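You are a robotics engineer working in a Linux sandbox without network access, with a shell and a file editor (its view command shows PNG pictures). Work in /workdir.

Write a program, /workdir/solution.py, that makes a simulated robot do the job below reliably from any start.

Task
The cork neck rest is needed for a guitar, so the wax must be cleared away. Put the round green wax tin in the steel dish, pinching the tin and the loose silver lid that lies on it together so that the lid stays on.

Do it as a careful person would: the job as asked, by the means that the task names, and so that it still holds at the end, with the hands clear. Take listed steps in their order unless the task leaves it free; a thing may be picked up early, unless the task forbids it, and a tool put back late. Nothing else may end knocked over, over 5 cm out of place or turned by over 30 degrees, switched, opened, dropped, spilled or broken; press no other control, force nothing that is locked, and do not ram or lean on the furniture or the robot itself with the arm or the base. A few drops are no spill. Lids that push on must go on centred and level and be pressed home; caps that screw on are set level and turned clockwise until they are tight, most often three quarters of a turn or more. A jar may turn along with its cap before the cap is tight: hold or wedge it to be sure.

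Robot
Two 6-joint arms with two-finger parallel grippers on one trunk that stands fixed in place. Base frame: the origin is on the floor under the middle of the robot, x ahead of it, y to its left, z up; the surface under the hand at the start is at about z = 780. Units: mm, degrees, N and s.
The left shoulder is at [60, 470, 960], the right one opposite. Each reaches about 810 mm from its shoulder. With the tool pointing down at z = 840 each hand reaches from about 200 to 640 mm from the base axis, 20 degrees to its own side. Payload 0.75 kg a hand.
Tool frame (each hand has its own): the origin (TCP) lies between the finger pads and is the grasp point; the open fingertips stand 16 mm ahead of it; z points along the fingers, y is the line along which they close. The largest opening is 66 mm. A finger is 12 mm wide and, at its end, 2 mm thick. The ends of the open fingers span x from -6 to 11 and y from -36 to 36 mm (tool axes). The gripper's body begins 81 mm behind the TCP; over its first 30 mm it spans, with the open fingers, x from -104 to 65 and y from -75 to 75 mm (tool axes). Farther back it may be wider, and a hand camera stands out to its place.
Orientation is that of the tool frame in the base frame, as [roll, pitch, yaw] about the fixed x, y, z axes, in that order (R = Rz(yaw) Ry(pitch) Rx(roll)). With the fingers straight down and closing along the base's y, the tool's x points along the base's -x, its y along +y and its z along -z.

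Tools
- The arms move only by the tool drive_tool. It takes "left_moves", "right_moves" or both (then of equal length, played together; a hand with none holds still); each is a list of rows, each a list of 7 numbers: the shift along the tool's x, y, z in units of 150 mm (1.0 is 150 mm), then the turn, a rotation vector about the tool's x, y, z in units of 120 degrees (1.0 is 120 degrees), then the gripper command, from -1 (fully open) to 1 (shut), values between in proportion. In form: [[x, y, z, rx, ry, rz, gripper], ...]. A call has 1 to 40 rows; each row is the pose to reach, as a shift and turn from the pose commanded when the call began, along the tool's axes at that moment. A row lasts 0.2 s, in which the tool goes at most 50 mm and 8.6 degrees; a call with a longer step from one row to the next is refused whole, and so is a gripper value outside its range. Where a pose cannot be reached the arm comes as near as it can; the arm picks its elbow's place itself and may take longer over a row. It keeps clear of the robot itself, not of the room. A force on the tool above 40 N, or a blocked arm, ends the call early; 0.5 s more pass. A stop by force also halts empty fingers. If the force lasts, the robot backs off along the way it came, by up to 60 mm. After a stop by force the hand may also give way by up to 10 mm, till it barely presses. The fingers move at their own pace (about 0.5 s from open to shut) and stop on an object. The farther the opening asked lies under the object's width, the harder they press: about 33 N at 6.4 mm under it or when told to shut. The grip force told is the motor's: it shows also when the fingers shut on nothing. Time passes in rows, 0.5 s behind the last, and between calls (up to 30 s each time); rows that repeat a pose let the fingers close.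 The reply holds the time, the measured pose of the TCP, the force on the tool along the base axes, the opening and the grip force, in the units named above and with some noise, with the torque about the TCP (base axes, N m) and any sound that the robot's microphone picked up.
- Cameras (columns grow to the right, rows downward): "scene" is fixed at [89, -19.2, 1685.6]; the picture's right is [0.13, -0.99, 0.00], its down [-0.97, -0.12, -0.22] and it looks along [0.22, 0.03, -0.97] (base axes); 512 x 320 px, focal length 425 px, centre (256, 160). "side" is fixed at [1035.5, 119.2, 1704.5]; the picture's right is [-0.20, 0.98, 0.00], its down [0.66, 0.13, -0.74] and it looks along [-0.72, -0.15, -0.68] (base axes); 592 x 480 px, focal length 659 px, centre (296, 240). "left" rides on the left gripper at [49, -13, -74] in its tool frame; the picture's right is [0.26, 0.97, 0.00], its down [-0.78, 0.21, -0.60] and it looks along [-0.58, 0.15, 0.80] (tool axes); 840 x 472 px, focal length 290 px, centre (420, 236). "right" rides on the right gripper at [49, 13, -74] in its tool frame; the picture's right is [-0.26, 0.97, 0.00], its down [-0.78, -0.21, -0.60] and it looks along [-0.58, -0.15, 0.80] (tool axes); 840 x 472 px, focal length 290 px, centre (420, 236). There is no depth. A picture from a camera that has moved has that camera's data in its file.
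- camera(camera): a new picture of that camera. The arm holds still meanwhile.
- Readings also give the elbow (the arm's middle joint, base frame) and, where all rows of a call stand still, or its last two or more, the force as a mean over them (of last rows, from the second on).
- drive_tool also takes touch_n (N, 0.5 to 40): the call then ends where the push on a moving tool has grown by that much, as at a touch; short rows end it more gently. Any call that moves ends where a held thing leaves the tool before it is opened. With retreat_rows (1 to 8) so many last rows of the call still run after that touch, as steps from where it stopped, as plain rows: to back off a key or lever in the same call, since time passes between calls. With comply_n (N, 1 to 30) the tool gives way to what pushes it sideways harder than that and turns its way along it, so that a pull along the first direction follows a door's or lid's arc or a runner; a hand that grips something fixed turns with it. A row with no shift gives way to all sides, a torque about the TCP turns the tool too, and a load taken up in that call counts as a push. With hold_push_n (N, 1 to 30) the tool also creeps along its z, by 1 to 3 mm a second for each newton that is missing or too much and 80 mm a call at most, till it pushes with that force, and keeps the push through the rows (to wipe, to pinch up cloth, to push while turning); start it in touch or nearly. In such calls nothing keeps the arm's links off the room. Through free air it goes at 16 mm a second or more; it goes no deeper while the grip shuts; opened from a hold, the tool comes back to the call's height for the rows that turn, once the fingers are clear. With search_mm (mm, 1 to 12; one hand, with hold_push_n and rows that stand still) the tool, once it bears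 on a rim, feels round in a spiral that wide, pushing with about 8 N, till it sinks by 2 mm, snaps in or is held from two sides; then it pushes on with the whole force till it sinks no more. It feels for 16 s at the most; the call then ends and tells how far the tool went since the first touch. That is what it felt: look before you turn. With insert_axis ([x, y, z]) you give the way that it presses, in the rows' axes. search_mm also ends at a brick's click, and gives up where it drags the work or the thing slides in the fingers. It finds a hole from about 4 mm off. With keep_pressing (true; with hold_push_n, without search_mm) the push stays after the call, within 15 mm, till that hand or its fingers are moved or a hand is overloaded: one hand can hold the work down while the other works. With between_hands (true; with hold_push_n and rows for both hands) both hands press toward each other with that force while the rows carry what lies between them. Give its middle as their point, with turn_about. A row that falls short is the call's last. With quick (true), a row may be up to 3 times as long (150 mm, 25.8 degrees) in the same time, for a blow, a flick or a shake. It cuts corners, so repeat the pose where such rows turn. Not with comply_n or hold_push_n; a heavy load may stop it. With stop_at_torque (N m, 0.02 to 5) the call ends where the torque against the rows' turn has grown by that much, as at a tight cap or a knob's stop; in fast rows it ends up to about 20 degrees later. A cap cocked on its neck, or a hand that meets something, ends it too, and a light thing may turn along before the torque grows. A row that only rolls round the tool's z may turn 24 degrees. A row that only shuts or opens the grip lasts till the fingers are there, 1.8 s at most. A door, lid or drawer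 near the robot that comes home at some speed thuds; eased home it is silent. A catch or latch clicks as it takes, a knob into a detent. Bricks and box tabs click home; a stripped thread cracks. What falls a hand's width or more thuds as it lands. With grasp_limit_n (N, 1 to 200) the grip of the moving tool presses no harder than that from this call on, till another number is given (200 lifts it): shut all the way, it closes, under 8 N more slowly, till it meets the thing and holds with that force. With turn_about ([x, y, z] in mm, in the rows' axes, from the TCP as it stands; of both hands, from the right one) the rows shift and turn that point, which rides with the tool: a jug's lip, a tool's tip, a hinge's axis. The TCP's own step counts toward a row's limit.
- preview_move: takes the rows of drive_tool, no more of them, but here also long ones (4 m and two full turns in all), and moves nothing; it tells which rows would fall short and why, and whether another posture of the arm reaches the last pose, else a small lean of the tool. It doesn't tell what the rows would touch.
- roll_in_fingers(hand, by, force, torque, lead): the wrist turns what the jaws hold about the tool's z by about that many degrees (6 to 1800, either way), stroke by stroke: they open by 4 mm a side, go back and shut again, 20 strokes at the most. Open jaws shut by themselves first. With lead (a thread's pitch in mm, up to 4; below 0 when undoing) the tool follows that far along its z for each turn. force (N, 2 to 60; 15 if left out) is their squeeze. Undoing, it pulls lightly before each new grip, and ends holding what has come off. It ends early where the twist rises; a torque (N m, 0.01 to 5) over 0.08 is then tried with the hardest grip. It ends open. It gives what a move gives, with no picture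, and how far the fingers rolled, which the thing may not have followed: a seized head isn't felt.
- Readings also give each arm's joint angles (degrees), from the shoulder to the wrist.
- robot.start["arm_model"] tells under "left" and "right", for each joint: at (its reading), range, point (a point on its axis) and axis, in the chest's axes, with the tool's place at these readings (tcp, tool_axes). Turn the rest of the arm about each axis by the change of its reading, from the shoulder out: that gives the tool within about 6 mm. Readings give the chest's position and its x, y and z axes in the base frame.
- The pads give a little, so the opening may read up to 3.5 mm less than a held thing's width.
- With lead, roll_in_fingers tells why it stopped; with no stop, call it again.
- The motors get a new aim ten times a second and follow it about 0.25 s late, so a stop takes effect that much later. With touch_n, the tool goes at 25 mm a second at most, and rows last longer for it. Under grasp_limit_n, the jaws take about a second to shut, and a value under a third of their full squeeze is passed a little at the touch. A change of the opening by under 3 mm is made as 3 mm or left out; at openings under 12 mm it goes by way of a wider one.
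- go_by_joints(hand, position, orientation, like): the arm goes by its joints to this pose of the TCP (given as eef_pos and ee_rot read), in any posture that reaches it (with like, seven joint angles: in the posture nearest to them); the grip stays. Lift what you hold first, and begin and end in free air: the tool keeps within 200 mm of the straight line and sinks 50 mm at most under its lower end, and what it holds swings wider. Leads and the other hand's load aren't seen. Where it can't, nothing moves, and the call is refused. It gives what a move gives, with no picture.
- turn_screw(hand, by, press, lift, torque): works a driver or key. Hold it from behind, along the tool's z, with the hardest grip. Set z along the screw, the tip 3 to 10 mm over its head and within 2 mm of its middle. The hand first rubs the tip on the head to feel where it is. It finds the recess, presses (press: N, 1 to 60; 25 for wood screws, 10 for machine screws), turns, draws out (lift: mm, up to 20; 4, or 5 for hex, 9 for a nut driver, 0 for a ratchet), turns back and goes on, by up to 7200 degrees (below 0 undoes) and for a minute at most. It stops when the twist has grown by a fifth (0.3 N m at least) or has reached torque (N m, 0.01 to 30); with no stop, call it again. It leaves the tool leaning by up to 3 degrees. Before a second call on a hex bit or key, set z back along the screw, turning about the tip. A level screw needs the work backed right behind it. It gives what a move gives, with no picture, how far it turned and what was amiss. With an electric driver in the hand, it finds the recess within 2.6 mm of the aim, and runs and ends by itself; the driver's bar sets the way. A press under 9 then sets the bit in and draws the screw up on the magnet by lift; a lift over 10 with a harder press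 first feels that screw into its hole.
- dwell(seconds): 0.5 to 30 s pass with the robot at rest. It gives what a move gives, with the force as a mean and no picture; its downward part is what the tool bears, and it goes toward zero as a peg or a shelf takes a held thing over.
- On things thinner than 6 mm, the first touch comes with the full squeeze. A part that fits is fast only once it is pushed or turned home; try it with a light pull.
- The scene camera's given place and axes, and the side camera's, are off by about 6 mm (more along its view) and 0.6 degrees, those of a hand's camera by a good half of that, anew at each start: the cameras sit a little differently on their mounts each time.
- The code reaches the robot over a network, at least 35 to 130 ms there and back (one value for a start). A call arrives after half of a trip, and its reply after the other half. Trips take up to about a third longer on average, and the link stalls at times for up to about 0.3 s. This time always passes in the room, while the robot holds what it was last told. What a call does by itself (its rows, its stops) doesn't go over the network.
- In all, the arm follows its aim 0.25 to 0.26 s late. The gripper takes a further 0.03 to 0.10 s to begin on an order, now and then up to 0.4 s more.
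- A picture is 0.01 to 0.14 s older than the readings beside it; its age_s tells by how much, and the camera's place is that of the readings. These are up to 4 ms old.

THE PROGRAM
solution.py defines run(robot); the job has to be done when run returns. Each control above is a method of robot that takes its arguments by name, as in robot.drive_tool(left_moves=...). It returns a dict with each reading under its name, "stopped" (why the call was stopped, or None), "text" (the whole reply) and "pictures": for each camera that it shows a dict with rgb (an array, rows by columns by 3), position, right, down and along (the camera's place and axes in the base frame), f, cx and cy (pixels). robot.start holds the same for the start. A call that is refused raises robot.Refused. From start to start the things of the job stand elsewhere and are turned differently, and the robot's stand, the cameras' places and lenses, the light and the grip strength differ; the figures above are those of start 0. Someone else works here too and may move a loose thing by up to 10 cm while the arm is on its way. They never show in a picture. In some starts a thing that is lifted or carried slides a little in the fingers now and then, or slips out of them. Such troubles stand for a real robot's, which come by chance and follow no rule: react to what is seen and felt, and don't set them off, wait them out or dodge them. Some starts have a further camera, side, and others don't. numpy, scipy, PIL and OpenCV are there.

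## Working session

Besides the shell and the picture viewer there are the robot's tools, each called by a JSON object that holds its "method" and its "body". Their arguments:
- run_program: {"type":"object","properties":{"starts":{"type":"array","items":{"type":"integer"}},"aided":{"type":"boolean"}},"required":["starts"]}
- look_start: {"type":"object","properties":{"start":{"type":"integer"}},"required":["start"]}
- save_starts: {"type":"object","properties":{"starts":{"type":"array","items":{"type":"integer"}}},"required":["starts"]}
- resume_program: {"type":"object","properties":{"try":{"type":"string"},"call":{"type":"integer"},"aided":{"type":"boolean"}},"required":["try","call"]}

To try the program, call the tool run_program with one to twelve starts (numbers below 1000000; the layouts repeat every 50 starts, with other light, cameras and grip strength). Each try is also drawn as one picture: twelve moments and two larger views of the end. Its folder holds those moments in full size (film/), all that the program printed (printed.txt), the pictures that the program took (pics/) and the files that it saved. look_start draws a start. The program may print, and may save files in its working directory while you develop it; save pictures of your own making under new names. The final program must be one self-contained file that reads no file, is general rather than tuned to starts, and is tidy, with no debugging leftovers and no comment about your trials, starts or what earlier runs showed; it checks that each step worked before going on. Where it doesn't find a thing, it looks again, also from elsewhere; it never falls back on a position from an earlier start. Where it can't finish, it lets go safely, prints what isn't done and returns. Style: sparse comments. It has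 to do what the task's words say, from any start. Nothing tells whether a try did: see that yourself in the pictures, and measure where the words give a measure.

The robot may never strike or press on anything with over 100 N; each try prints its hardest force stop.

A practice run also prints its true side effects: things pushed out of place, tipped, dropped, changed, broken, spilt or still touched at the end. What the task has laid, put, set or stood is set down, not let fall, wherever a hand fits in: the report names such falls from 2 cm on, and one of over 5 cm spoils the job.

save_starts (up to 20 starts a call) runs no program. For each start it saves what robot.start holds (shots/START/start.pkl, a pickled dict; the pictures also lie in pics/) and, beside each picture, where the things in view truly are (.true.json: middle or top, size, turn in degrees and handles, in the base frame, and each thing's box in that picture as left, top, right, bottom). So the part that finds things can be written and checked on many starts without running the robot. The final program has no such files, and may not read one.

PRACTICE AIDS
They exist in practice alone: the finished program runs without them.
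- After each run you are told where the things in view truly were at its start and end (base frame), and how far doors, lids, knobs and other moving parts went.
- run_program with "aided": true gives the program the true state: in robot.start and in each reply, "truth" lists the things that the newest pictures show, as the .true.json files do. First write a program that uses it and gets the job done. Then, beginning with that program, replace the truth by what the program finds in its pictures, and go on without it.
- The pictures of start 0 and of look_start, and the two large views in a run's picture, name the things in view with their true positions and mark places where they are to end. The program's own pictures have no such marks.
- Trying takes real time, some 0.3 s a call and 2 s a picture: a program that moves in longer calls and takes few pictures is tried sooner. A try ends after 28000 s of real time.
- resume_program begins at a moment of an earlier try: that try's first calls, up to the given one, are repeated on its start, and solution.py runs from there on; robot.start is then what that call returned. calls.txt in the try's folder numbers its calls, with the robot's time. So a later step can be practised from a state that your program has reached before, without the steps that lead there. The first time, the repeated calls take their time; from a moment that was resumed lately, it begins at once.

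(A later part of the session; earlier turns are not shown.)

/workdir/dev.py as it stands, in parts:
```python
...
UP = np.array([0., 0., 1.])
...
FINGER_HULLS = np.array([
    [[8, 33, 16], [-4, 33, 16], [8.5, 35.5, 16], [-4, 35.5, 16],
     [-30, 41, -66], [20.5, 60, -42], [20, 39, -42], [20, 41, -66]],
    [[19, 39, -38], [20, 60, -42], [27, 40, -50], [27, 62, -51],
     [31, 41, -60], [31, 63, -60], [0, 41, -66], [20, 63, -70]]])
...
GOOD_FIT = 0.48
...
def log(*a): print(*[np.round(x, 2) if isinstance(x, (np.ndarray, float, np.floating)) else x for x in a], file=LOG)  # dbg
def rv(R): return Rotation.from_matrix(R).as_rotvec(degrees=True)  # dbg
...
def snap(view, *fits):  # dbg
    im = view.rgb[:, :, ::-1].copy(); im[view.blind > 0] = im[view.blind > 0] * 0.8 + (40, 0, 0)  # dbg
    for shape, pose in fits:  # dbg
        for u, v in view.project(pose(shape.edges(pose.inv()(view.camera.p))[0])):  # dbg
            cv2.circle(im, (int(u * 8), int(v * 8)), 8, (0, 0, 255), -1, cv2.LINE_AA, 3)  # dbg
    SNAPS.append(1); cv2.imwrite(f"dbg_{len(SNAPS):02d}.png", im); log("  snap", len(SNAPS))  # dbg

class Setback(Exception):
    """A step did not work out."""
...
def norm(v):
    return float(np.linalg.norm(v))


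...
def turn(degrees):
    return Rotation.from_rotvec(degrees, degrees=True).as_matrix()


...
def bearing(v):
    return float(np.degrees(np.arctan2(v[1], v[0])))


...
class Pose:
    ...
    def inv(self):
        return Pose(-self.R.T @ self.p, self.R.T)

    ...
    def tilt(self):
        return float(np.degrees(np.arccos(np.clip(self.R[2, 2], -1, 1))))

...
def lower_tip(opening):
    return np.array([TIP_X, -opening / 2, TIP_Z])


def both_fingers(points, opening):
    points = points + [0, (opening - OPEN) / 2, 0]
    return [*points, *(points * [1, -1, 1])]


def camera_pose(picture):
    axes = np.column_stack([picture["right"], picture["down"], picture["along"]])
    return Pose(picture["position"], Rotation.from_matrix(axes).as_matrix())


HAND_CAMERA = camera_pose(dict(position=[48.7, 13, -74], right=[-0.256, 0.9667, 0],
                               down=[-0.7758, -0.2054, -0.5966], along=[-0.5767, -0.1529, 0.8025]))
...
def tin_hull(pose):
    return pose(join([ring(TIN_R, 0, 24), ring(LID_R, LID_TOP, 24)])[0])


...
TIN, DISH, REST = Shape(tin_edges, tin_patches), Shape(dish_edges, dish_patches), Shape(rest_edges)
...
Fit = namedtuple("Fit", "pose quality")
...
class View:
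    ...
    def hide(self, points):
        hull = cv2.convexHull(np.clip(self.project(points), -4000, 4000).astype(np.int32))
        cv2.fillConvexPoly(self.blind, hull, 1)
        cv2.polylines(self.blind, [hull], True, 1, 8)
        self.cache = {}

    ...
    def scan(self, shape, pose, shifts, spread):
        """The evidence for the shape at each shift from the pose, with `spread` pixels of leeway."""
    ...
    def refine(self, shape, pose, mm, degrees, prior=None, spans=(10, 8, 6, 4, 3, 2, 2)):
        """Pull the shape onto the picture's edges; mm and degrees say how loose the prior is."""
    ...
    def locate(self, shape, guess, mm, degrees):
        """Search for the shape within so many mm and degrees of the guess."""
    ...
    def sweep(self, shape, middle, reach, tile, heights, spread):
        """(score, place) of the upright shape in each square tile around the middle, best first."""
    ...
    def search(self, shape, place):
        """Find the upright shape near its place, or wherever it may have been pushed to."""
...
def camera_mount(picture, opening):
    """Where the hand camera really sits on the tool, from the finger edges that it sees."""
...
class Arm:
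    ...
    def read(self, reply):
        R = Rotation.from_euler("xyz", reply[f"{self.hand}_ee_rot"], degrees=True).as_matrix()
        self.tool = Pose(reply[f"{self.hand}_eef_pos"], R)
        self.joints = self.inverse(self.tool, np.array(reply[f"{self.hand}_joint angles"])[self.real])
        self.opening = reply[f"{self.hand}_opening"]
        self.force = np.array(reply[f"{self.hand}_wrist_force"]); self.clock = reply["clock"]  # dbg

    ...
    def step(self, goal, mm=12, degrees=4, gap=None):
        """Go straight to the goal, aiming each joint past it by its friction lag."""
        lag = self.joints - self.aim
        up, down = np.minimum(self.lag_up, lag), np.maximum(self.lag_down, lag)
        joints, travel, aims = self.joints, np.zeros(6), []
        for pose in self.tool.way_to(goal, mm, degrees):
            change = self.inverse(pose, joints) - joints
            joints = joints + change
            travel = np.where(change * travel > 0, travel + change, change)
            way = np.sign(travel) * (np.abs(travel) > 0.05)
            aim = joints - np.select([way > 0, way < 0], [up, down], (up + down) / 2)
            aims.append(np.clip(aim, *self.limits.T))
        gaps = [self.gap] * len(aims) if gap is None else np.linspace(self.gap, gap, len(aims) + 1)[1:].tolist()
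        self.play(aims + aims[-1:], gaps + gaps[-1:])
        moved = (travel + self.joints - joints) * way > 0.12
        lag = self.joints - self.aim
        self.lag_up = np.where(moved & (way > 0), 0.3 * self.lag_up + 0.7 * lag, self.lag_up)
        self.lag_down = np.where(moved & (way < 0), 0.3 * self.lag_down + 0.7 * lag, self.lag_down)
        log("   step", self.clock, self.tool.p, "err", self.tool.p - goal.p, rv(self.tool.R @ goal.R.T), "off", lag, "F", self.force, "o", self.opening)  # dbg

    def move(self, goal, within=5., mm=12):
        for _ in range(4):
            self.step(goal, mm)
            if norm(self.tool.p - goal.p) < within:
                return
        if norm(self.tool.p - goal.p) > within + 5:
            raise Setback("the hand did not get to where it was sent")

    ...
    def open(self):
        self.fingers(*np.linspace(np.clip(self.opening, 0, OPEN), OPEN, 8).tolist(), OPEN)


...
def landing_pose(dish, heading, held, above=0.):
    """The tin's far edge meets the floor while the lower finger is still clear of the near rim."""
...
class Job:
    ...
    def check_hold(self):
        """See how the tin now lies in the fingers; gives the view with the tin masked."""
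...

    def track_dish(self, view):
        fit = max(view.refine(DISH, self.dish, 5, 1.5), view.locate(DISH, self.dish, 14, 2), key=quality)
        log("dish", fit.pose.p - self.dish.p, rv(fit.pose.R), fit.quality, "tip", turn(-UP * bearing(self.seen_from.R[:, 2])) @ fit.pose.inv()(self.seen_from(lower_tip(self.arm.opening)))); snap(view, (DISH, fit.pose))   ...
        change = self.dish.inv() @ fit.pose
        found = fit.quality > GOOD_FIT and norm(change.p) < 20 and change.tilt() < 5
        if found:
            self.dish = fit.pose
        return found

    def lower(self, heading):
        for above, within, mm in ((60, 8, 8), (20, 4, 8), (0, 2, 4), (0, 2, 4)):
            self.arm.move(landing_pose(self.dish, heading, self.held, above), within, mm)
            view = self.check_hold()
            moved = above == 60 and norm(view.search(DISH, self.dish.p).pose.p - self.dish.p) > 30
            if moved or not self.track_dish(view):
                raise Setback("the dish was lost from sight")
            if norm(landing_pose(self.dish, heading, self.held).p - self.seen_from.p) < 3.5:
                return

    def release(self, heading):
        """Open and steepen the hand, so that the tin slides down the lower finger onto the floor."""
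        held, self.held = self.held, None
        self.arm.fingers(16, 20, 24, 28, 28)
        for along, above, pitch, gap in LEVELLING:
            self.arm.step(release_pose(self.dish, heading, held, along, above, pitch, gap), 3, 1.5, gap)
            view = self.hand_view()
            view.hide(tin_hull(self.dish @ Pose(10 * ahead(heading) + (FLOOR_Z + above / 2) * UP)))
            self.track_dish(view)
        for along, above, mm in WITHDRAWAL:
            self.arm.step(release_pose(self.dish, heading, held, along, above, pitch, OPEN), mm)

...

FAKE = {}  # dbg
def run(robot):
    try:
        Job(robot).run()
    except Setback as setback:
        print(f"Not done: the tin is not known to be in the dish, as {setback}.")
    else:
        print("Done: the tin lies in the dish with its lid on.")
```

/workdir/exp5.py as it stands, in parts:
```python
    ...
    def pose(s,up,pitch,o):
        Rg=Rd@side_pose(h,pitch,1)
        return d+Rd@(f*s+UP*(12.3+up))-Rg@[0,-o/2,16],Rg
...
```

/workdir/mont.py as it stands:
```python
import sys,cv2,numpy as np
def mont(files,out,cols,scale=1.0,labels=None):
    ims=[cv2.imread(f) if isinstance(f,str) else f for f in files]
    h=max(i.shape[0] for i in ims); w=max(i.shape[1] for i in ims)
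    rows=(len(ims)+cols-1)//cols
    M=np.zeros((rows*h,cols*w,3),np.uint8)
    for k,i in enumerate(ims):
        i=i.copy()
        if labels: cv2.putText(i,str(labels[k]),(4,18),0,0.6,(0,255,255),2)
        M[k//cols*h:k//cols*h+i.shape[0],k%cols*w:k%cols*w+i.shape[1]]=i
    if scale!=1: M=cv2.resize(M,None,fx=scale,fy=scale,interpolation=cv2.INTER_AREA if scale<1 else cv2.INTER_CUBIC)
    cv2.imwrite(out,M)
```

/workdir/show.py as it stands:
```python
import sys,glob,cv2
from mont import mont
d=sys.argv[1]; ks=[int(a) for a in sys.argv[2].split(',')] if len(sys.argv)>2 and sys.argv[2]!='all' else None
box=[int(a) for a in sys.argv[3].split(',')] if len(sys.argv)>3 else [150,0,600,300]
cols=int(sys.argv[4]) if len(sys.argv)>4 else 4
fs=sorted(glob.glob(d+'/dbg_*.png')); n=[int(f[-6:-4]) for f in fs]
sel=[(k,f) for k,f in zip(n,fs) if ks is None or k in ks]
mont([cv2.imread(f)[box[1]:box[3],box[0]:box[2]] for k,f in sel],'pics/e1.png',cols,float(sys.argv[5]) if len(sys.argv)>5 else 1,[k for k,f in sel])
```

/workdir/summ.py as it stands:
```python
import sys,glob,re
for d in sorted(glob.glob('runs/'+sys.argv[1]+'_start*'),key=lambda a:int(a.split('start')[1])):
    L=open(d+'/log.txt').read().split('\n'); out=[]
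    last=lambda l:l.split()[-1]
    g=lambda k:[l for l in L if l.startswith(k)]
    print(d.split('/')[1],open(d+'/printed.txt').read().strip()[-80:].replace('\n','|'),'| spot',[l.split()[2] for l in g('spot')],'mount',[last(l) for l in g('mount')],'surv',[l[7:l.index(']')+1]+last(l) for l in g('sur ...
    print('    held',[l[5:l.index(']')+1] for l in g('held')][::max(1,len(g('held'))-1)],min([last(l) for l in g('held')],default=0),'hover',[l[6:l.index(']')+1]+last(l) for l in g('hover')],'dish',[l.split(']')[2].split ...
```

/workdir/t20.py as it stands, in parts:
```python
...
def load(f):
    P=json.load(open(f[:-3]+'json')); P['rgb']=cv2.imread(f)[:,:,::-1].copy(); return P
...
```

```bash
cd /workdir && python summ.py 014; grep -l SETBACK runs/014*/log.txt
```

```text
014_start33 Done: the tin lies in the dish with its lid on. | spot ['1.03', '1.24'] mount ['0.62'] surv ['[-1.12 17.7   6.36]0.74', '[ 0.61 -0.51  0.51]0.74'] rest ['0.76'] trk [['0.69', '0.76']] 3
    held ['[ 0.76 -2.4  43.04]', '[ 0.86 -2.59 42.96]'] 0.64 hover ['15.15 [ 4.22 15.24  6.57]0.77'] dish ['0.8', '0.8', '0.71', '0.71', '0.64', '0.62', '0.77'] ['result [16.18  3.72 13.52] 0.3 0.66'] []
014_start34 Done: the tin lies in the dish with its lid on. | spot ['1.01', '1.15'] mount ['0.7'] surv ['[-23.7   17.73  21.89]0.79', '[ 3.52 -1.72  2.38]0.77'] rest ['0.75'] trk [['0.77', '0.76']] 3
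    held ['[ 0.24 -1.17 43.62]', '[ 0.39 -3.28 40.79]'] 0.73 hover ['11.36 [-14.88  16.78  14.51]0.71', '11.36 [2.06 0.24 2.2 ]0.78'] dish ['0.84', '0.82', '0.69', '0.74', '0.68', '0.64', '0.82'] ['result [16.94  3.32 12.7 ] 0.66 0.73'] []
014_start35 Done: the tin lies in the dish with its lid on. | spot ['1.04', '1.22'] mount ['0.63'] surv ['[  5.51 -23.26   0.74]0.74', '[0.86 0.7  0.3 ]0.73'] rest ['0.78'] trk [['0.73', '0.81']] 3
    held ['[ 1.32 -1.22 44.14]', '[ 1.14 -1.64 44.25]'] 0.68 hover ['6.59 [  0.63 -25.85   3.58]0.77', '6.59 [ 1.09  0.1  -0.78]0.74'] dish ['0.77', '0.76', '0.75', '0.78', '0.75', '0.69', '0.79'] ['result [16.3   2.88 13.28] 0.11 0.65'] []
014_start36 Done: the tin lies in the dish with its lid on. | spot ['1.03', '1.27'] mount ['0.61'] surv ['[-10.98  23.23  15.36]0.67', '[ 0.8  -1.02  0.63]0.68'] rest ['0.72'] trk [['0.68', '0.73']] 4
    held ['[ 3.36 -1.81 44.03]', '[ 2.74 -4.07 40.14]'] 0.64 hover ['5.98 [-7.1  22.24 12.54]0.71', '5.98 [ 0.78 -0.41  0.11]0.79'] dish ['0.81', '0.8', '0.71', '0.74', '0.65', '0.64', '0.79'] ['result [16.69  0.1  13.23] 0.51 0.67'] []
014_start37 Done: the tin lies in the dish with its lid on. | spot ['0.99', '1.12'] mount ['0.6'] surv ['[  3.96 -21.27 -11.17]0.73', '[ 1.81 -1.67  2.51]0.72'] rest ['0.78'] trk [['0.71', '0.79']] 3
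    held ['[ 2.73 -1.47 42.91]', '[ 2.74 -1.95 43.16]'] 0.68 hover ['15.35 [ -3.08 -13.72  -3.37]0.79'] dish ['0.78', '0.76', '0.67', '0.69', '0.64', '0.68', '0.79'] ['result [16.75  4.16 12.77] 0.57 0.63'] []
014_start38 Done: the tin lies in the dish with its lid on. | spot ['1.0', '1.2'] mount ['0.63'] surv ['[  5.71 -16.9    3.13]0.68', '[ 0.19  0.33 -0.63]0.69'] rest ['0.71'] trk [['0.67', '0.74']] 3
    held ['[ 2.74 -2.12 42.83]', '[ 2.78 -3.48 39.3 ]'] 0.64 hover ['20.16 [  8.39 -19.54   6.63]0.79', '20.16 [-0.09  0.12 -1.55]0.74'] dish ['0.71', '0.59', '0.65', '0.63', '0.57', '0.58', '0.76'] ['result [16.21  6.   13.33] 0.41 0.64'] []
014_start39 Done: the tin lies in the dish with its lid on. | spot ['1.01', '1.24'] mount ['0.62'] surv ['[ 4.73  2.79 -0.61]0.72'] rest ['0.73'] trk [['0.71', '0.77']] 3
    held ['[ 0.82 -2.56 42.57]', '[ 0.92 -3.06 42.44]'] 0.66 hover ['13.37 [ 6.61 -5.13 -0.88]0.79'] dish ['0.81', '0.8', '0.74', '0.75', '0.72', '0.66', '0.8'] ['result [16.39  5.38 13.28] 0.47 0.68'] []
014_start50 Done: the tin lies in the dish with its lid on. | spot ['0.87', '1.19'] mount ['0.73'] surv ['[ 5.76 12.35  0.24]0.77'] rest ['0.75'] trk [['0.73', '0.77']] 3
    held ['[ 0.26 -2.   42.75]', '[ 0.25 -2.16 43.14]'] 0.68 hover ['119.21 [17.9  -7.24 -7.94]0.8', '119.21 [-0.19  0.05 -0.21]0.74'] dish ['0.73', '0.67', '0.63', '0.69', '0.7', '0.74', '0.77'] ['result [-8.66 16.13 11.24] 0.91 0.66'] []
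014_start51 Done: the tin lies in the dish with its lid on. | spot ['0.92', '1.24'] mount ['0.7'] surv ['[-17.37   9.28   5.79]0.79', '[0.28 0.1  0.35]0.79'] rest ['0.72'] trk [['0.77', '0.75']] 3
    held ['[-0.14 -1.64 43.43]', '[-0.28 -2.   43.77]'] 0.73 hover ['113.29 [-25.75  13.18   6.51]0.73', '113.29 [ 0.08  0.43 -0.91]0.72'] dish ['0.76', '0.65', '0.65', '0.66', '0.67', '0.67', '0.76'] ['result [-4.59 17.87 11.06] 1.06 0.66'] []
014_start52 Done: the tin lies in the dish with its lid on. | spot ['0.98', '0.64', '1.22'] mount ['0.66'] surv ['[ -3.31  16.2  -11.48]0.72', '[1.26 0.52 0.36]0.72'] rest ['0.72'] trk [['0.75', '0.76']] 3
    held ['[ 2.97 -1.93 42.61]', '[ 2.71 -2.74 42.31]'] 0.67 hover ['7.22 [16.74 10.93 -7.34]0.78', '7.22 [ 1.67 -0.56  0.85]0.79', '6.98 [ 0.63 -0.04  0.31]0.79'] dish ['0.78', '0.84', '0.72', '0.72', '0.68', '0.59', '0.82'] ['result [16.91  2.84 13.02] 0.27 0.63'] []
014_start53 Done: the tin lies in the dish with its lid on. | spot ['1.05', '0.98'] mount ['0.68'] surv ['[-20.28   1.4    2.42]0.76', '[ 0.74 -0.07  0.55]0.77'] rest ['0.75'] trk [['0.74', '0.74']] 3
    held ['[-1.82 -3.17 45.58]', '[-1.7  -2.39 45.12]'] 0.66 hover ['14.69 [-22.42   0.34   4.56]0.69', '14.69 [0.18 0.06 0.18]0.79'] dish ['0.83', '0.84', '0.78', '0.78', '0.72', '0.66', '0.8'] ['result [16.71  5.47 13.37] 0.04 0.73'] []
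014_start54 Done: the tin lies in the dish with its lid on. | spot ['0.92', '1.07'] mount ['0.64'] surv ['[ 2.03 21.38  9.42]0.76', '[ 2.12 -1.77  2.1 ]0.73'] rest ['0.76'] trk [['0.66', '0.76']] 3
    held ['[ 0.23 -1.86 42.71]', '[ 0.28 -3.87 39.36]'] 0.64 hover ['16.03 [10.52 10.8   5.33]0.77'] dish ['0.74', '0.59', '0.68', '0.71', '0.68', '0.64', '0.8'] ['result [16.47  4.38 13.17] 0.37 0.68'] []
runs/014_start52/log.txt
```

```bash
cd /workdir && grep -v "^   step" runs/014_start52/log.txt | cut -c1-260
```

```text
spot scene 0.98 [588. -69. 780.]
spot scene 0.64 [489. 108. 864.]
spot side 1.22 [507. 102. 864.]
mount [ 46.94   8.84 -70.24] 0.66
survey [ -3.31  16.2  -11.48] [ 0.56  1.71 -0.  ] 0.72
  snap 1
survey [1.26 0.52 0.36] [ 0.67  1.69 -0.  ] 0.72
  snap 2
rest [  0.08   0.55 -82.95] [ 1.5  -0.9   4.06] 0.72
  snap 3
heading 15 8
track [ 2.81 -5.85 -1.53] 0.66 0.71 [ 1.17  0.62 83.71] tip [-65.89 -13.06  81.16]
  snap 4
track [-0.21 -0.74  2.97] 0.7 0.77 [-0.16  0.45 83.72] tip [-36.32  -9.88  77.72]
  snap 5
track [-0.29 -0.11  0.97] 0.75 0.76 [-0.27  0.42 83.44] tip [-27.2   -8.05  80.67]
  snap 6
   fingers 31.9 [469.3  97.1 867.4] 19.4
held [ 2.97 -1.93 42.61] [ 0.    0.97 -0.22] 0.67
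  snap 7
  room 7.22 16.71
held [ 3.05 -2.5  42.27] [-0.01  0.98 -0.21] 0.72
  snap 8
hover 7.22 [16.74 10.93 -7.34] [ 1.52  1.58 -0.01] 0.78
  snap 9
held [ 3.02 -2.66 42.41] [-0.01  0.98 -0.21] 0.7
  snap 10
hover 7.22 [ 1.67 -0.56  0.85] [ 1.56  1.53 -0.01] 0.79
  snap 11
held [ 2.86 -2.72 42.3 ] [-0.01  0.98 -0.2 ] 0.71
  snap 12
SETBACK the dish was lost from sight
  room 6.98 9.9
held [ 2.65 -2.75 42.4 ] [-0.01  0.98 -0.2 ] 0.69
  snap 13
hover 6.98 [ 0.63 -0.04  0.31] [ 1.51  1.41 -0.01] 0.79
  snap 14
held [ 2.43 -2.76 42.37] [-0.01  0.98 -0.2 ] 0.73
  snap 15
dish [8.67 1.03 9.68] [ 3.11  0.08 -0.04] 0.78 tip [-25.42  -0.61  93.14]
  snap 16
held [ 2.36 -2.75 42.47] [-0.    0.98 -0.2 ] 0.73
  snap 17
dish [-1.92 -1.81 -2.41] [ 3.54  0.45 -0.03] 0.84 tip [-11.83   2.49  68.34]
  snap 18
held [ 2.71 -2.74 42.31] [-0.01  0.98 -0.21] 0.72
  snap 19
dish [-1.42 -1.59 -0.47] [ 2.92  0.68 -0.02] 0.72 tip [-13.54   0.3   42.78]
  snap 20
   fingers 85.3 [593.  -67.1 843.6] 28.3
dish [ 6.03 -0.2   5.21] [ 3.29 -0.63 -0.06] 0.72 tip [-23.75   1.14  33.09]
  snap 21
dish [ 3.84 -1.15  1.28] [ 3.03 -1.33 -0.08] 0.68 tip [-26.39   2.75  27.52]
  snap 22
dish [ 2.06 -3.14 -3.27] [ 1.21 -0.71 -0.08] 0.59 tip [-25.98   2.22  28.46]
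  snap 23
dish [3.44 6.59 6.11] [ 2.67 -2.31 -0.09] 0.82 tip [-69.98  -4.03 112.56]
  snap 24
result [16.91  2.84 13.02] 0.27 0.63
  snap 25
```

```bash
cd /workdir && python show.py runs/014_start52 11,12,15,16 100,0,700,400 2 1; ls runs/014_start52/pics | head -60; grep -n -B6 -A3 SETBACK runs/014_start52/log.txt | cut -c1-220
```

```text
000_left.json
000_left.png
000_right.json
000_right.png
000_scene.json
000_scene.png
000_side.json
000_side.png
001_scene.json
001_scene.png
002_scene.json
002_scene.png
003_side.json
003_side.png
007_right.json
007_right.png
010_right.json
010_right.png
013_right.json
013_right.png
015_right.json
015_right.png
018_right.json
018_right.png
020_right.json
020_right.png
027_right.json
027_right.png
029_right.json
029_right.png
032_right.json
032_right.png
036_right.json
036_right.png
039_right.json
039_right.png
042_right.json
042_right.png
046_right.json
046_right.png
050_right.json
050_right.png
052_right.json
052_right.png
055_right.json
055_right.png
060_right.json
060_right.png
37-  snap 10
38-hover 7.22 [ 1.67 -0.56  0.85] [ 1.56  1.53 -0.01] 0.79
39-  snap 11
40-   step 53.9 [580.6 -68.1 892.7] err [-2.26  0.25 -1.42] [-0.28  0.25  0.02] off [0.14 0.1  1.31 0.22 0.1  0.26] F [-15.4 -14.4   2.7] o 19.2
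41-held [ 2.86 -2.72 42.3 ] [-0.01  0.98 -0.2 ] 0.71
42-  snap 12
43:SETBACK the dish was lost from sight
44-   step 60.7 [581.7 -68.6 981.4] err [ 1.1 -0.5  1.4] [ 0.11 -0.09 -0.2 ] off [-0.04  3.16  1.    0.23 -0.04  0.29] F [  1.8  -0.2 -10.1] o 19.2
45-  room 6.98 9.9
46-   step 63.0 [547.6 -65.4 945.8] err [ 0.74  0.52 -2.71] [-0.35  0.36  0.22] off [-0.16  0.44 -0.23  0.88  0.34 -0.65] F [2.3 1.6 4.6] o 19.2
```

View /workdir/pics/e1.png

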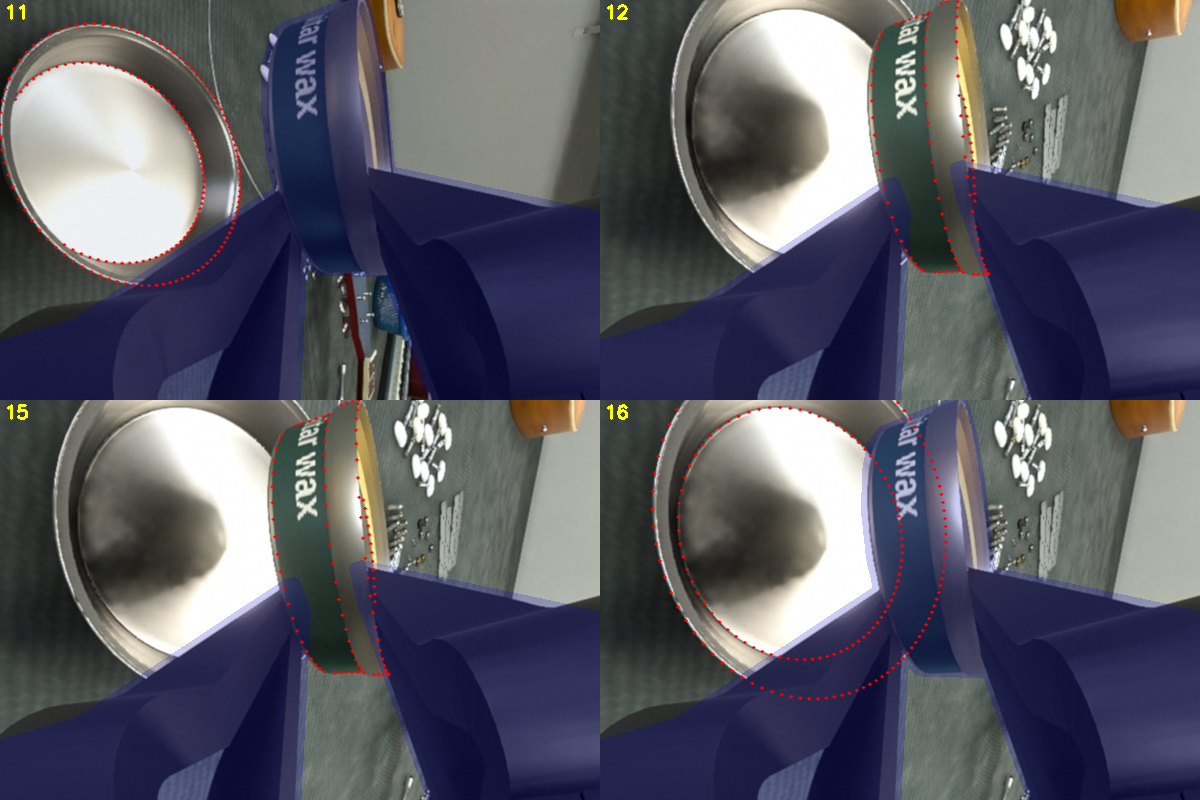

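```bash
cd /workdir && cat > t22.py <<'E'
import json, numpy as np, cv2, os
os.chdir('/tmp')
import sys; sys.path.insert(0,'/workdir')
from dev import *
d='/workdir/runs/014_start52/pics/'
def pic(n):
    j=json.load(open(d+n+'.json')); j['rgb']=cv2.imread(d+n+'.png')[:,:,::-1]; return j
mount=camera_mount(pic('007_right'),66).pose
held=Pose([2.86,-2.72,42.3],turn([-78.4,0,0]))
print(held.R[:,2])
held=Pose(held.p,turn([-101.6,0,0])); print(held.R[:,2])
for n,place in (('032_right',[606.4,-57.5,773.5]),):
    p=pic(n); sf=camera_pose(p)@HAND_CAMERA.inv(); v=View(p,sf@mount)
    for h in both_fingers(FINGER_HULLS,19.2): v.hide(sf(h))
    v.hide(tin_hull(sf@held))
    place=np.array(place)
    for f in [v.locate(DISH,Pose(place),40,6), v.locate(DISH,Pose(place),14,2), v.search(DISH,place)]+[v.locate(DISH,Pose(s),20,6) for _,s in v.sweep(DISH,place,(3,3),42,np.arange(-24,25,8),2)[:2]]:
        print(f.pose.p-place,f.pose.tilt(),f.quality,v.scan(DISH,f.pose,np.zeros((1,3)),2))
E
python t22.py; cat runs/014_start52/pics/032_right.json | head -c 600
```

```text
[0.   0.98 0.2 ]
[ 0.    0.98 -0.2 ]
[ 11.51  -7.22 -29.08] 5.370236789050555 0.3783784740551463 [0.51]
[9.19 0.   9.24] 3.0784149901973925 0.7368947873084307 [0.46]
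[ 11.51  -7.22 -29.08] 5.370236789050555 0.3783784740551463 [0.51]
[ 14.36 -10.74 -26.16] 2.813473943127587 0.3473295950270474 [0.47]
[ 11.62  -7.02 -29.39] 5.6391536530688215 0.37194181518637 [0.51]
{"position": [525.8, -28.4, 950.2], "right": [0.6333, -0.1997, 0.7477], "down": [-0.4925, -0.8492, 0.1904], "along": [0.5969, -0.4888, -0.6362], "f": 289.6, "cx": 420.0, "cy": 236.0, "age_s": 0.038}
```

```bash
cd /workdir && python - <<'E'
s=open('dev.py').read()
old=s[s.index("    def track_dish(self, view):"):s.index("    def release(self, heading):")]
new='''    def track_dish(self, view):
        """Correct the dish's pose by a little; gives how well it was seen, or zero."""
        fit = max(view.refine(DISH, self.dish, 5, 1.5), view.locate(DISH, self.dish, 14, 2), key=quality)
        log("dish", fit.pose.p - self.dish.p, rv(fit.pose.R), fit.quality, "tip", turn(-UP * bearing(self.seen_from.R[:, 2])) @ fit.pose.inv()(self.seen_from(lower_tip(self.arm.opening)))); snap(view, (DISH, fit.pose))  # dbg
        change = self.dish.inv() @ fit.pose
        if fit.quality < GOOD_FIT or norm(change.p) > 22 or change.tilt() > 5:
            return 0.
        self.dish = fit.pose
        return fit.quality

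    def lower(self, heading):
        for above, within, mm in ((60, 8, 8), (20, 4, 8), (0, 2, 4), (0, 2, 4)):
            self.arm.move(landing_pose(self.dish, heading, self.held, above), within, mm)
            view = self.check_hold()
            seen = self.track_dish(view)
            if not seen:
                raise Setback("the dish was lost from sight")
            if above == 60:
                rival = view.search(DISH, self.dish.p)
                if rival.quality > seen and norm(rival.pose.p - self.dish.p) > 30:
                    raise Setback("the dish has moved")
            if norm(landing_pose(self.dish, heading, self.held).p - self.seen_from.p) < 3.5:
                return

'''
s=s.replace(old,new)
open('dev.py','w').write(s)
E
sed 's/^FAKE = {}  # dbg/FAKE = {TIN: [np.array([-70., 60, 0])], DISH: [np.array([70., -65, 0])]}  # dbg/' dev.py > solution.py; grep -n "^FAKE" solution.py
```

```text
845:FAKE = {TIN: [np.array([-70., 60, 0])], DISH: [np.array([70., -65, 0])]}  # dbg
```

{"method": "run_program", "body": {"starts": [55,56]}}

```text
start 55: the program ran to its end; ended at 88 s after 41 calls; force stops 0; side effects: none; picture: runs/015_start55/film.png
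truly, at the start (base frame, mm): open wax tin middle [450.0, 50.0, 874.0], turned -90.0 degrees; steel parts dish middle [599.0, -136.0, 801.0], turned 178.0 degrees; wax tin lid middle [450.0, 50.0, 884.0], turned -90.0 degrees; cork neck rest middle [450.0, 50.0, 822.0], turned -90.0 degrees; red guitar low E-string tuning key middle [693.0, -464.0, 850.0], turned to 0.0 degrees (shut 0.0, open 360.0); red guitar A-string tuning key middle [715.0, -433.0, 845.0], turned to 0.0 degrees (shut 0.0, open 360.0); loose string post middle [739.0, -224.0, 783.0], turned -151.0 degrees; red guitar D-string tuning key middle [737.0, -402.0, 839.0], turned to 0.0 degrees (shut 0.0, open 360.0); low E string post middle [721.0, -472.0, 867.0], turned to -0.0 degrees (shut 0.0, open 360.0); loose string post middle [751.0, -208.0, 783.0], turned -175.0 degrees; A string post middle [743.0, -441.0, 862.0], turned to -0.0 degrees (shut 0.0, open 360.0); loose string post middle [756.0, -224.0, 783.0], turned -128.0 degrees; low E tuner middle [716.0, -476.0, 850.0], turned to -0.0 degrees (shut -1.0, open 1.0); loose string post middle [749.0, -331.0, 783.0], turned -164.0 degrees; A tuner middle [739.0, -445.0, 844.0], turned to -0.0 degrees (shut -1.0, open 1.0); D string post middle [765.0, -410.0, 857.0], turned to -0.0 degrees (shut 0.0, open 360.0)
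truly, at the end (base frame, mm): open wax tin middle [616.0, -135.0, 805.0], turned -99.0 degrees; steel parts dish middle [599.0, -136.0, 801.0], turned 178.0 degrees; wax tin lid middle [615.0, -135.0, 815.0], turned -99.0 degrees; cork neck rest middle [450.0, 50.0, 822.0], turned -90.0 degrees; loose string post middle [739.0, -224.0, 783.0], turned -151.0 degrees; loose string post middle [751.0, -208.0, 783.0], turned -175.0 degrees; loose string post middle [758.0, -182.0, 783.0], turned -176.0 degrees; loose string post middle [766.0, -163.0, 783.0], turned 167.0 degrees; loose string post middle [767.0, -174.0, 783.0], turned 172.0 degrees; loose string post middle [756.0, -224.0, 783.0], turned -128.0 degrees; loose string post middle [769.0, -201.0, 783.0], turned 174.0 degrees; loose string post middle [769.0, -220.0, 783.0], turned -123.0 degrees; loose string post middle [777.0, -195.0, 783.0], turned 177.0 degrees; loose string post middle [779.0, -187.0, 783.0], turned -179.0 degrees; worm peg middle [797.0, -92.0, 783.0], turned 38.0 degrees; loose string post middle [776.0, -243.0, 783.0], turned -178.0 degrees
truly, parts that move: red guitar low E-string tuning key turns from 0 (shut) to 360 (open) degrees: 0 at the start, 0 to 0 on the way, 0 at the end; red guitar A-string tuning key turns from 0 (shut) to 360 (open) degrees: 0 at the start, 0 to 0 on the way, 0 at the end; red guitar D-string tuning key turns from 0 (shut) to 360 (open) degrees: 0 at the start, 0 to 0 on the way, 0 at the end; low E string post turns from 0 (shut) to 360 (open) degrees: -0 at the start, -0 to -0 on the way, -0 at the end; A string post turns from 0 (shut) to 360 (open) degrees: -0 at the start, -0 to -0 on the way, -0 at the end; low E tuner turns from -1 (shut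) to 1 (open) degrees: -0 at the start, -0 to -0 on the way, -0 at the end; A tuner turns from -1 (shut) to 1 (open) degrees: -0 at the start, -0 to -0 on the way, -0 at the end; D string post turns from 0 (shut) to 360 (open) degrees: -0 at the start, -0 to -0 on the way, -0 at the end
Done: the tin lies in the dish with its lid on.

start 56: the program ran to its end; ended at 91 s after 44 calls; force stops 0; side effects: none; picture: runs/015_start56/film.png
truly, at the start (base frame, mm): open wax tin middle [450.0, 50.0, 874.0], turned -90.0 degrees; steel parts dish middle [521.0, -134.0, 801.0], turned -146.0 degrees; wax tin lid middle [450.0, 50.0, 884.0], turned -90.0 degrees; cork neck rest middle [450.0, 50.0, 822.0], turned -90.0 degrees
truly, at the end (base frame, mm): open wax tin middle [538.0, -131.0, 805.0], turned -95.0 degrees; steel parts dish middle [521.0, -134.0, 801.0], turned -146.0 degrees; wax tin lid middle [537.0, -131.0, 815.0], turned -95.0 degrees; cork neck rest middle [450.0, 50.0, 822.0], turned -90.0 degrees; loose string post middle [739.0, -224.0, 783.0], turned -151.0 degrees; loose string post middle [751.0, -209.0, 783.0], turned -175.0 degrees; loose string post middle [758.0, -182.0, 783.0], turned -176.0 degrees; loose string post middle [766.0, -163.0, 783.0], turned 167.0 degrees; loose string post middle [755.0, -225.0, 783.0], turned -128.0 degrees; loose string post middle [767.0, -174.0, 783.0], turned 172.0 degrees; loose string post middle [769.0, -201.0, 783.0], turned 174.0 degrees; loose string post middle [769.0, -220.0, 783.0], turned -123.0 degrees; loose string post middle [777.0, -195.0, 783.0], turned 177.0 degrees; loose string post middle [779.0, -187.0, 783.0], turned -179.0 degrees; worm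 peg middle [797.0, -92.0, 783.0], turned 38.0 degrees; loose string post middle [776.0, -243.0, 783.0], turned -178.0 degrees
Done: the tin lies in the dish with its lid on.
```

```bash
cd /workdir && python summ.py 015; python - <<'E'
s=open('dev.py').read()
s=s.replace('''def run(robot):
    try:''','''def inject(robot):
    x = robot.start["left_eef_pos"][0]
    log("inject key", x)
    return
def run(robot):
    MODE(robot)
    try:''')
open('base_test.py','w').write(s)
E
cat > mk.py <<'E'
import sys
s=open('dev.py').read()
s=s.replace('''def run(robot):
    try:''',sys.stdin.read()+'''
def run(robot):
    try:''')
open('solution.py','w').write(s)
E
rm base_test.py
python mk.py <<'E'
FAKE = {TIN: [np.array([80., -55, 0])], DISH: [np.array([-70., 60, 0])]}
_call = Arm.call
STOPS = {9, 24}
COUNT = [0]
def call(self, control, aim, **arguments):
    COUNT[0] += 1
    if COUNT[0] in STOPS and "right_moves" in arguments:
        rows = arguments["right_moves"]
        arguments["right_moves"] = rows[:max(1, len(rows) // 2)]
        def ctl(**a):
            r = dict(control(**a)); r["stopped"] = "fake stop"; return r
        return _call(self, ctl, aim, **arguments)
    return _call(self, control, aim, **arguments)
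Arm.call = call
E
```

```text
015_start55 Done: the tin lies in the dish with its lid on. | spot ['0.97', '1.19'] mount ['0.67'] surv ['[ 78.96 -86.54   3.41]0.69', '[ 0.14  2.69 -0.05]0.76'] rest ['0.73'] trk [['0.75', '0.76']] 3
    held ['[ 1.38 -1.58 43.53]', '[ 2.74 -4.27 39.37]'] 0.68 hover ['-5.22 [-67.88  42.12   2.03]0.75', '0.91 [ 0.8  -0.77  1.8 ]0.81'] dish ['0.8', '0.8', '0.76', '0.75', '0.71', '0.67', '0.82'] ['result [16.54  0.39 13.04] 0.31 0.7'] []
015_start56 Done: the tin lies in the dish with its lid on. | spot ['1.06', '1.26'] mount ['0.71'] surv ['[ 93.7  -85.19 -19.96]0.74', '[-0.19  2.3   5.63]0.77'] rest ['0.76'] trk [['0.75', '0.79']] 3
    held ['[ 2.13 -1.3  44.19]', '[ 1.77 -4.1  39.68]'] 0.7 hover ['-3.09 [-60.74  50.45  -6.41]0.76', '4.39 [-0.2  -4.77 -1.95]0.82'] dish ['0.81', '0.81', '0.77', '0.75', '0.77', '0.72', '0.67', '0.82'] ['result [16.57  2.38 13.08] 0.25 0.71'] []
```

{"method": "run_program", "body": {"starts": [57,58]}}

```text
start 57: the program ran to its end; ended at 99 s after 44 calls; force stops 0; side effects: none; picture: runs/016_start57/film.png
truly, at the start (base frame, mm): open wax tin middle [450.0, 100.0, 874.0], turned -90.0 degrees; steel parts dish middle [415.0, -103.0, 801.0], turned 123.0 degrees; wax tin lid middle [450.0, 100.0, 884.0], turned -90.0 degrees; cork neck rest middle [450.0, 100.0, 822.0], turned -90.0 degrees
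truly, at the end (base frame, mm): open wax tin middle [430.0, -96.0, 805.0], turned -84.0 degrees; steel parts dish middle [415.0, -102.0, 801.0], turned 124.0 degrees; wax tin lid middle [430.0, -97.0, 815.0], turned -84.0 degrees; cork neck rest middle [450.0, 100.0, 822.0], turned -90.0 degrees; polishing cloth middle [640.0, 580.0, 787.0], its own corners [[552.0, 633.0, 783.0], [571.0, 498.0, 786.0], [729.0, 517.0, 787.0], [708.0, 665.0, 784.0]], 95% lying open; loose string post middle [751.0, -158.0, 783.0], turned -175.0 degrees; loose string post middle [758.0, -132.0, 783.0], turned -176.0 degrees; loose string post middle [756.0, -174.0, 783.0], turned -128.0 degrees
truly, parts that move: red guitar D-string tuning key turns from 0 (shut) to 360 (open) degrees: 0 at the start, 0 to 0 on the way, 0 at the end; red guitar A-string tuning key turns from 0 (shut) to 360 (open) degrees: 0 at the start, 0 to 0 on the way, 0 at the end; red guitar low E-string tuning key turns from 0 (shut) to 360 (open) degrees: 0 at the start, 0 to 0 on the way, 0 at the end
Trouble on the way: the right arm was stopped: fake stop.
Done: the tin lies in the dish with its lid on.

start 58: the program ran to its end; ended at 96 s after 46 calls; force stops 0; side effects: none; picture: runs/016_start58/film.png
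truly, at the start (base frame, mm): open wax tin middle [450.0, 100.0, 874.0], turned -90.0 degrees; steel parts dish middle [439.0, -76.0, 801.0], turned 172.0 degrees; wax tin lid middle [450.0, 100.0, 884.0], turned -90.0 degrees; cork neck rest middle [450.0, 100.0, 822.0], turned -90.0 degrees
truly, at the end (base frame, mm): open wax tin middle [455.0, -71.0, 805.0], turned -84.0 degrees; steel parts dish middle [439.0, -76.0, 801.0], turned 173.0 degrees; wax tin lid middle [455.0, -71.0, 815.0], turned -84.0 degrees; cork neck rest middle [450.0, 100.0, 822.0], turned -90.0 degrees; loose string post middle [739.0, -174.0, 783.0], turned -151.0 degrees; polishing cloth middle [640.0, 580.0, 787.0], its own corners [[552.0, 633.0, 783.0], [571.0, 498.0, 786.0], [729.0, 517.0, 787.0], [708.0, 665.0, 784.0]], 95% lying open; loose string post middle [766.0, -113.0, 783.0], turned 167.0 degrees; loose string post middle [767.0, -124.0, 783.0], turned 172.0 degrees; worm peg middle [797.0, -42.0, 783.0], turned 38.0 degrees; old guitar string middle [801.0, -73.0, 781.0]; loose string post middle [749.0, -281.0, 783.0], turned -164.0 degrees; red guitar D-string tuning key middle [737.0, -352.0, 839.0], turned to 0.0 degrees (shut 0.0, open 360.0); red guitar A-string tuning key middle [715.0, -383.0, 845.0], turned to 0.0 degrees (shut 0.0, open 360.0)
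truly, parts that move: red guitar D-string tuning key turns from 0 (shut) to 360 (open) degrees: 0 at the start, 0 to 0 on the way, 0 at the end; red guitar A-string tuning key turns from 0 (shut) to 360 (open) degrees: 0 at the start, 0 to 0 on the way, 0 at the end; red guitar low E-string tuning key turns from 0 (shut) to 360 (open) degrees: 0 at the start, 0 to 0 on the way, 0 at the end; low E tuner turns from -1 (shut) to 1 (open) degrees: -0 at the start, -0 to -0 on the way, -0 at the end
Trouble on the way: the right arm was stopped: fake stop.
Done: the tin lies in the dish with its lid on.
```

```bash
cd /workdir && grep -v "snap" runs/016_start57/log.txt | cut -c1-170 | awk '{ if ($1=="step") print $1,$2,$3,$4,$5,$6,$7,$8,$9,$10,$11; else print }' | cut -c1-150
```

```text
spot scene 1.01 [ 408. -114.  780.]
spot scene 0.62 [444.  93. 864.]
step 9.2 [398.5 4. 953.1] err [ 0.07 -0.35 -0.9 ]
mount [ 47.93  14.71 -76.4 ] 0.67
survey [-65.73  53.77  -6.81] [ 0.38  1.36 -0.  ] 0.78
step 14.2 [330.5 58.1 945.8] err [-2.2 -0.02 -1.39] [ 0.
survey [-2.01 -0.91 -2.46] [ 0.22  1.69 -0.  ] 0.76
rest [ -1.06  -0.17 -83.29] [-0.12  2.21 -2.16] 0.74
heading 15 8
step 21.8 [380.2 72.6 870.5] err [-0.46 0.91 1.41] [ 0.2
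track [2.15 0.34 2.31] 0.77 0.7 [-0.88 -0.23 83.6 ] tip [-65.79 -15.91  80.52]
step 24.5 [410.6 77.9 869.1] err [ 0.11 -0.23 -1.7 ]
track [-0.78  1.36  1.17] 0.76 0.7 [-1.52 -0.3  83.78] tip [-35.72 -10.45  79.25]
step 26.8 [418.1 81.7 870.6] err [-0.14 0.49 -1.06] [-0.29 0.16
track [-0.12  0.24  0.41] 0.74 0.71 [-1.71 -0.41 83.96] tip [-28.66  -6.76  81.09]
   fingers 30.6 [418.7  82.4 871.1] 19.4
held [ 0.57 -1.99 42.25] [ 0.    0.97 -0.22] 0.74
clock: 33.0
left_eef_pos: [381.1, 420.2, 1051.9]
left_ee_rot: [179.9, -1.1, -179.9]
left_wrist_force: [3.8, -1.3, 0.0]
left_moment: [0.02, -0.06, 0.01]
left_opening: 66.0
left_finger_force: 0.1
left_joint angles: [8.8, -5.8, 0.0, 98.2, 0.1, 88.7, 8.8]
left_elbow: [89.0, 466.1, 1263.9]
right_eef_pos: [418.8, 81.1, 874.9]
right_ee_rot: [105.5, 0.0, 103.0]
right_wrist_force: [5.5, 19.1, -11.7]
right_moment: [-0.06, -0.14, -0.08]
right_opening: 19.4
right_finger_force: 32.8
right_joint angles: [71.4, 54.8, 0.0, 66.6, 87.6, -55.1, 27.7]
right_elbow: [148.9, -204.8, 1084.0]
right joints allow a turn about the tool's z of: [140.0, -200.0]
chest position: [-0.0, 0.0, 959.8]
chest axes: [[1.0, 0.0, 0.0], [0.0, 1.0, 0.0], [0.0, 0.0, 1.0]]
SETBACK the right arm was stopped: fake stop
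step 35.8 [ 419.1 78.5 1010.2] err [ 0.3 -2.6 30.2]
  room 26.25 0.48
  room 34.25 0.48
  room 16.25 0.48
  room 116.25 5.31
  room 126.25 7.65
step 45.9 [ 373.8 -103.2 954.3] err [ 0.32 -0.81 -0.7
held [ 1.8  -4.04 39.66] [-0.    0.98 -0.18] 0.73
hover 126.25 [ 87.2  -47.3    9.61] [ 0.7  -0.37 -0.  ] 0.71
  room 15.27 15.52
step 57.0 [ 368.5 -118.6 965.6] err [ 1.18 -1.49 0.99]
held [ 1.76 -4.07 40.09] [-0.    0.98 -0.18] 0.76
hover 15.27 [-11.59  -9.14 -12.99] [ 0.5   1.54 -0.02] 0.78
step 62.9 [ 393.9 -119.8 896.3] err [1.24 0.1 0.39] [0.19
held [ 1.74 -4.14 39.93] [-0.    0.98 -0.18] 0.73
dish [0.88 3.65 1.72] [ 1.38  2.15 -0.02] 0.84 tip [-19.45  -1.01 100.06]
step 68.6 [ 397. -116. 857.4] err [-0.29 -0.01 -0.11] [-0.55
held [ 1.67 -4.2  40.05] [-0.    0.98 -0.18] 0.71
dish [ 1.18 -1.12 -0.16] [ 1.67  1.93 -0.03] 0.83 tip [-15.     2.52  61.68]
step 72.7 [ 399.8 -114.5 840. ] err [0.49 1.86 2.72]
step 73.8 [ 399.5 -116. 838.6] err [0.19 0.36 1.32] [
held [ 1.88 -4.12 39.82] [-0.01  0.98 -0.18] 0.75
dish [ 1.31 -1.58  0.92] [ 0.97  1.76 -0.02] 0.72 tip [-12.7    2.55  42.11]
   fingers 78.2 [ 398.5 -118.1  835.6] 27.5
step 80.2 [ 402.9 -118.5 830.6] err [-2.37 -2.33 -9.79] [-1.07
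dish [-0.13  2.3   0.47] [ 0.67  1.38 -0.02] 0.71 tip [-19.99  -4.22  25.37]
step 83.5 [ 408.4 -115.1 833.3] err [-0.37 -2.7 -4.9 ]
dish [-1.21  0.26 -2.33] [-0.41  2.71 -0.  ] 0.68 tip [-20.68  -2.91  26.49]
step 86.5 [ 412.9 -110.7 830.5] err [-1.44 -1.16 -2.11] [-0.28
dish [0.44 2.06 0.4 ] [-1.16  2.54  0.02] 0.59 tip [-25.08  -2.46  20.97]
step 89.5 [ 407.6 -111.9 828.7] err [ 1.48 -2.85 -8.76]
step 91.6 [ 394.4 -113.9 841.7] err [-3.49 -2.68 -6.18] [-1.09
clock: 93.3
left_eef_pos: [380.0, 420.3, 1054.8]
left_ee_rot: [-180.0, -1.0, -179.9]
left_wrist_force: [-1.1, 0.0, -1.4]
left_moment: [-0.01, -0.12, 0.04]
left_opening: 66.0
left_finger_force: 0.0
left_joint angles: [8.7, -6.1, 0.0, 98.0, 0.1, 89.1, 8.8]
left_elbow: [87.1, 465.9, 1265.0]
right_eef_pos: [385.4, -114.0, 882.2]
right_ee_rot: [149.2, 1.0, 105.6]
right_wrist_force: [0.6, -2.0, -9.9]
right_moment: [0.32, -0.1, 0.23]
right_opening: 66.0
right_finger_force: 0.0
right_joint angles: [55.7, 19.0, 0.0, 105.6, 145.3, -36.6, -25.4]
right_elbow: [147.0, -343.0, 1223.8]
right joints allow a turn about the tool's z of: [200.0, -150.0]
chest position: [-0.0, 0.0, 959.8]
chest axes: [[1.0, 0.0, 0.0], [0.0, 1.0, 0.0], [0.0, 0.0, 1.0]]
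step 95.9 [ 363.6 -114.8 939.4] err [ 0.57 4.75 18.55]
step 97.7 [ 363.4 -113.3 986.1] err [-0.2 1.5 6.1] [
dish [-4.92  6.17  3.54] [ 1.44  1.2  -0.03] 0.76 tip [-72.75   7.56 173.16]
result [15.69  5.28 12.88] 0.25 0.66
```

```bash
cd /workdir && python - <<'E'
s=open('dev.py').read()
s=s.replace("        moved = (travel + self.joints - joints) * way > 0.12\n","        moved = self.aim_known & ((travel + self.joints - joints) * way > 0.12)\n")
open('dev.py','w').write(s)
E
python mk.py <<'E'
_search = View.search
def search(self, shape, place):
    fit = _search(self, shape, place)
    return Fit(fit.pose, 0.) if shape is DISH else fit
View.search = search
_spot = Job.spot
N = [0]
def spot(self, shape, height, least):
    N[0] += 1
    return _spot(self, shape, height, 9 if N[0] <= 3 else least)
Job.spot = spot
ATTEMPTS = 2
E
```

```text
(no output)
```

{"method": "run_program", "body": {"starts": [59]}}

```text
start 59: the program ran to its end; ended at 188 s after 81 calls; force stops 0; side effects: none; picture: runs/017_start59/film.png
truly, at the start (base frame, mm): open wax tin middle [450.0, 100.0, 874.0], turned -90.0 degrees; steel parts dish middle [474.0, -86.0, 801.0], turned 51.0 degrees; wax tin lid middle [450.0, 100.0, 884.0], turned -90.0 degrees; cork neck rest middle [450.0, 100.0, 822.0], turned -90.0 degrees
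truly, at the end (base frame, mm): open wax tin middle [450.0, 102.0, 874.0], turned -90.0 degrees; steel parts dish middle [474.0, -86.0, 801.0], turned 51.0 degrees; wax tin lid middle [449.0, 102.0, 884.0], turned -90.0 degrees; cork neck rest middle [450.0, 100.0, 822.0], turned -90.0 degrees; polishing cloth middle [640.0, 580.0, 787.0], its own corners [[552.0, 633.0, 783.0], [571.0, 498.0, 786.0], [729.0, 516.0, 787.0], [708.0, 665.0, 784.0]], 95% lying open
truly, parts that move: red guitar low E-string tuning key turns from 0 (shut) to 360 (open) degrees: 0 at the start, 0 to 0 on the way, 0 at the end; low E string post turns from 0 (shut) to 360 (open) degrees: -0 at the start, -0 to -0 on the way, -0 at the end; low E tuner turns from -1 (shut) to 1 (open) degrees: -0 at the start, -0 to -0 on the way, -0 at the end; red guitar A-string tuning key turns from 0 (shut) to 360 (open) degrees: 0 at the start, 0 to 0 on the way, 0 at the end; A tuner turns from -1 (shut) to 1 (open) degrees: -0 at the start, -0 to -0 on the way, -0 at the end; red guitar D-string tuning key turns from 0 (shut) to 360 (open) degrees: 0 at the start, 0 to 0 on the way, 0 at the end; high E string post turns from 0 (shut) to 360 (open) degrees: 0 at the start, 0 to 0 on the way, 0 at the end
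Not done: the tin is not known to be in the dish, as the dish was not found.
```

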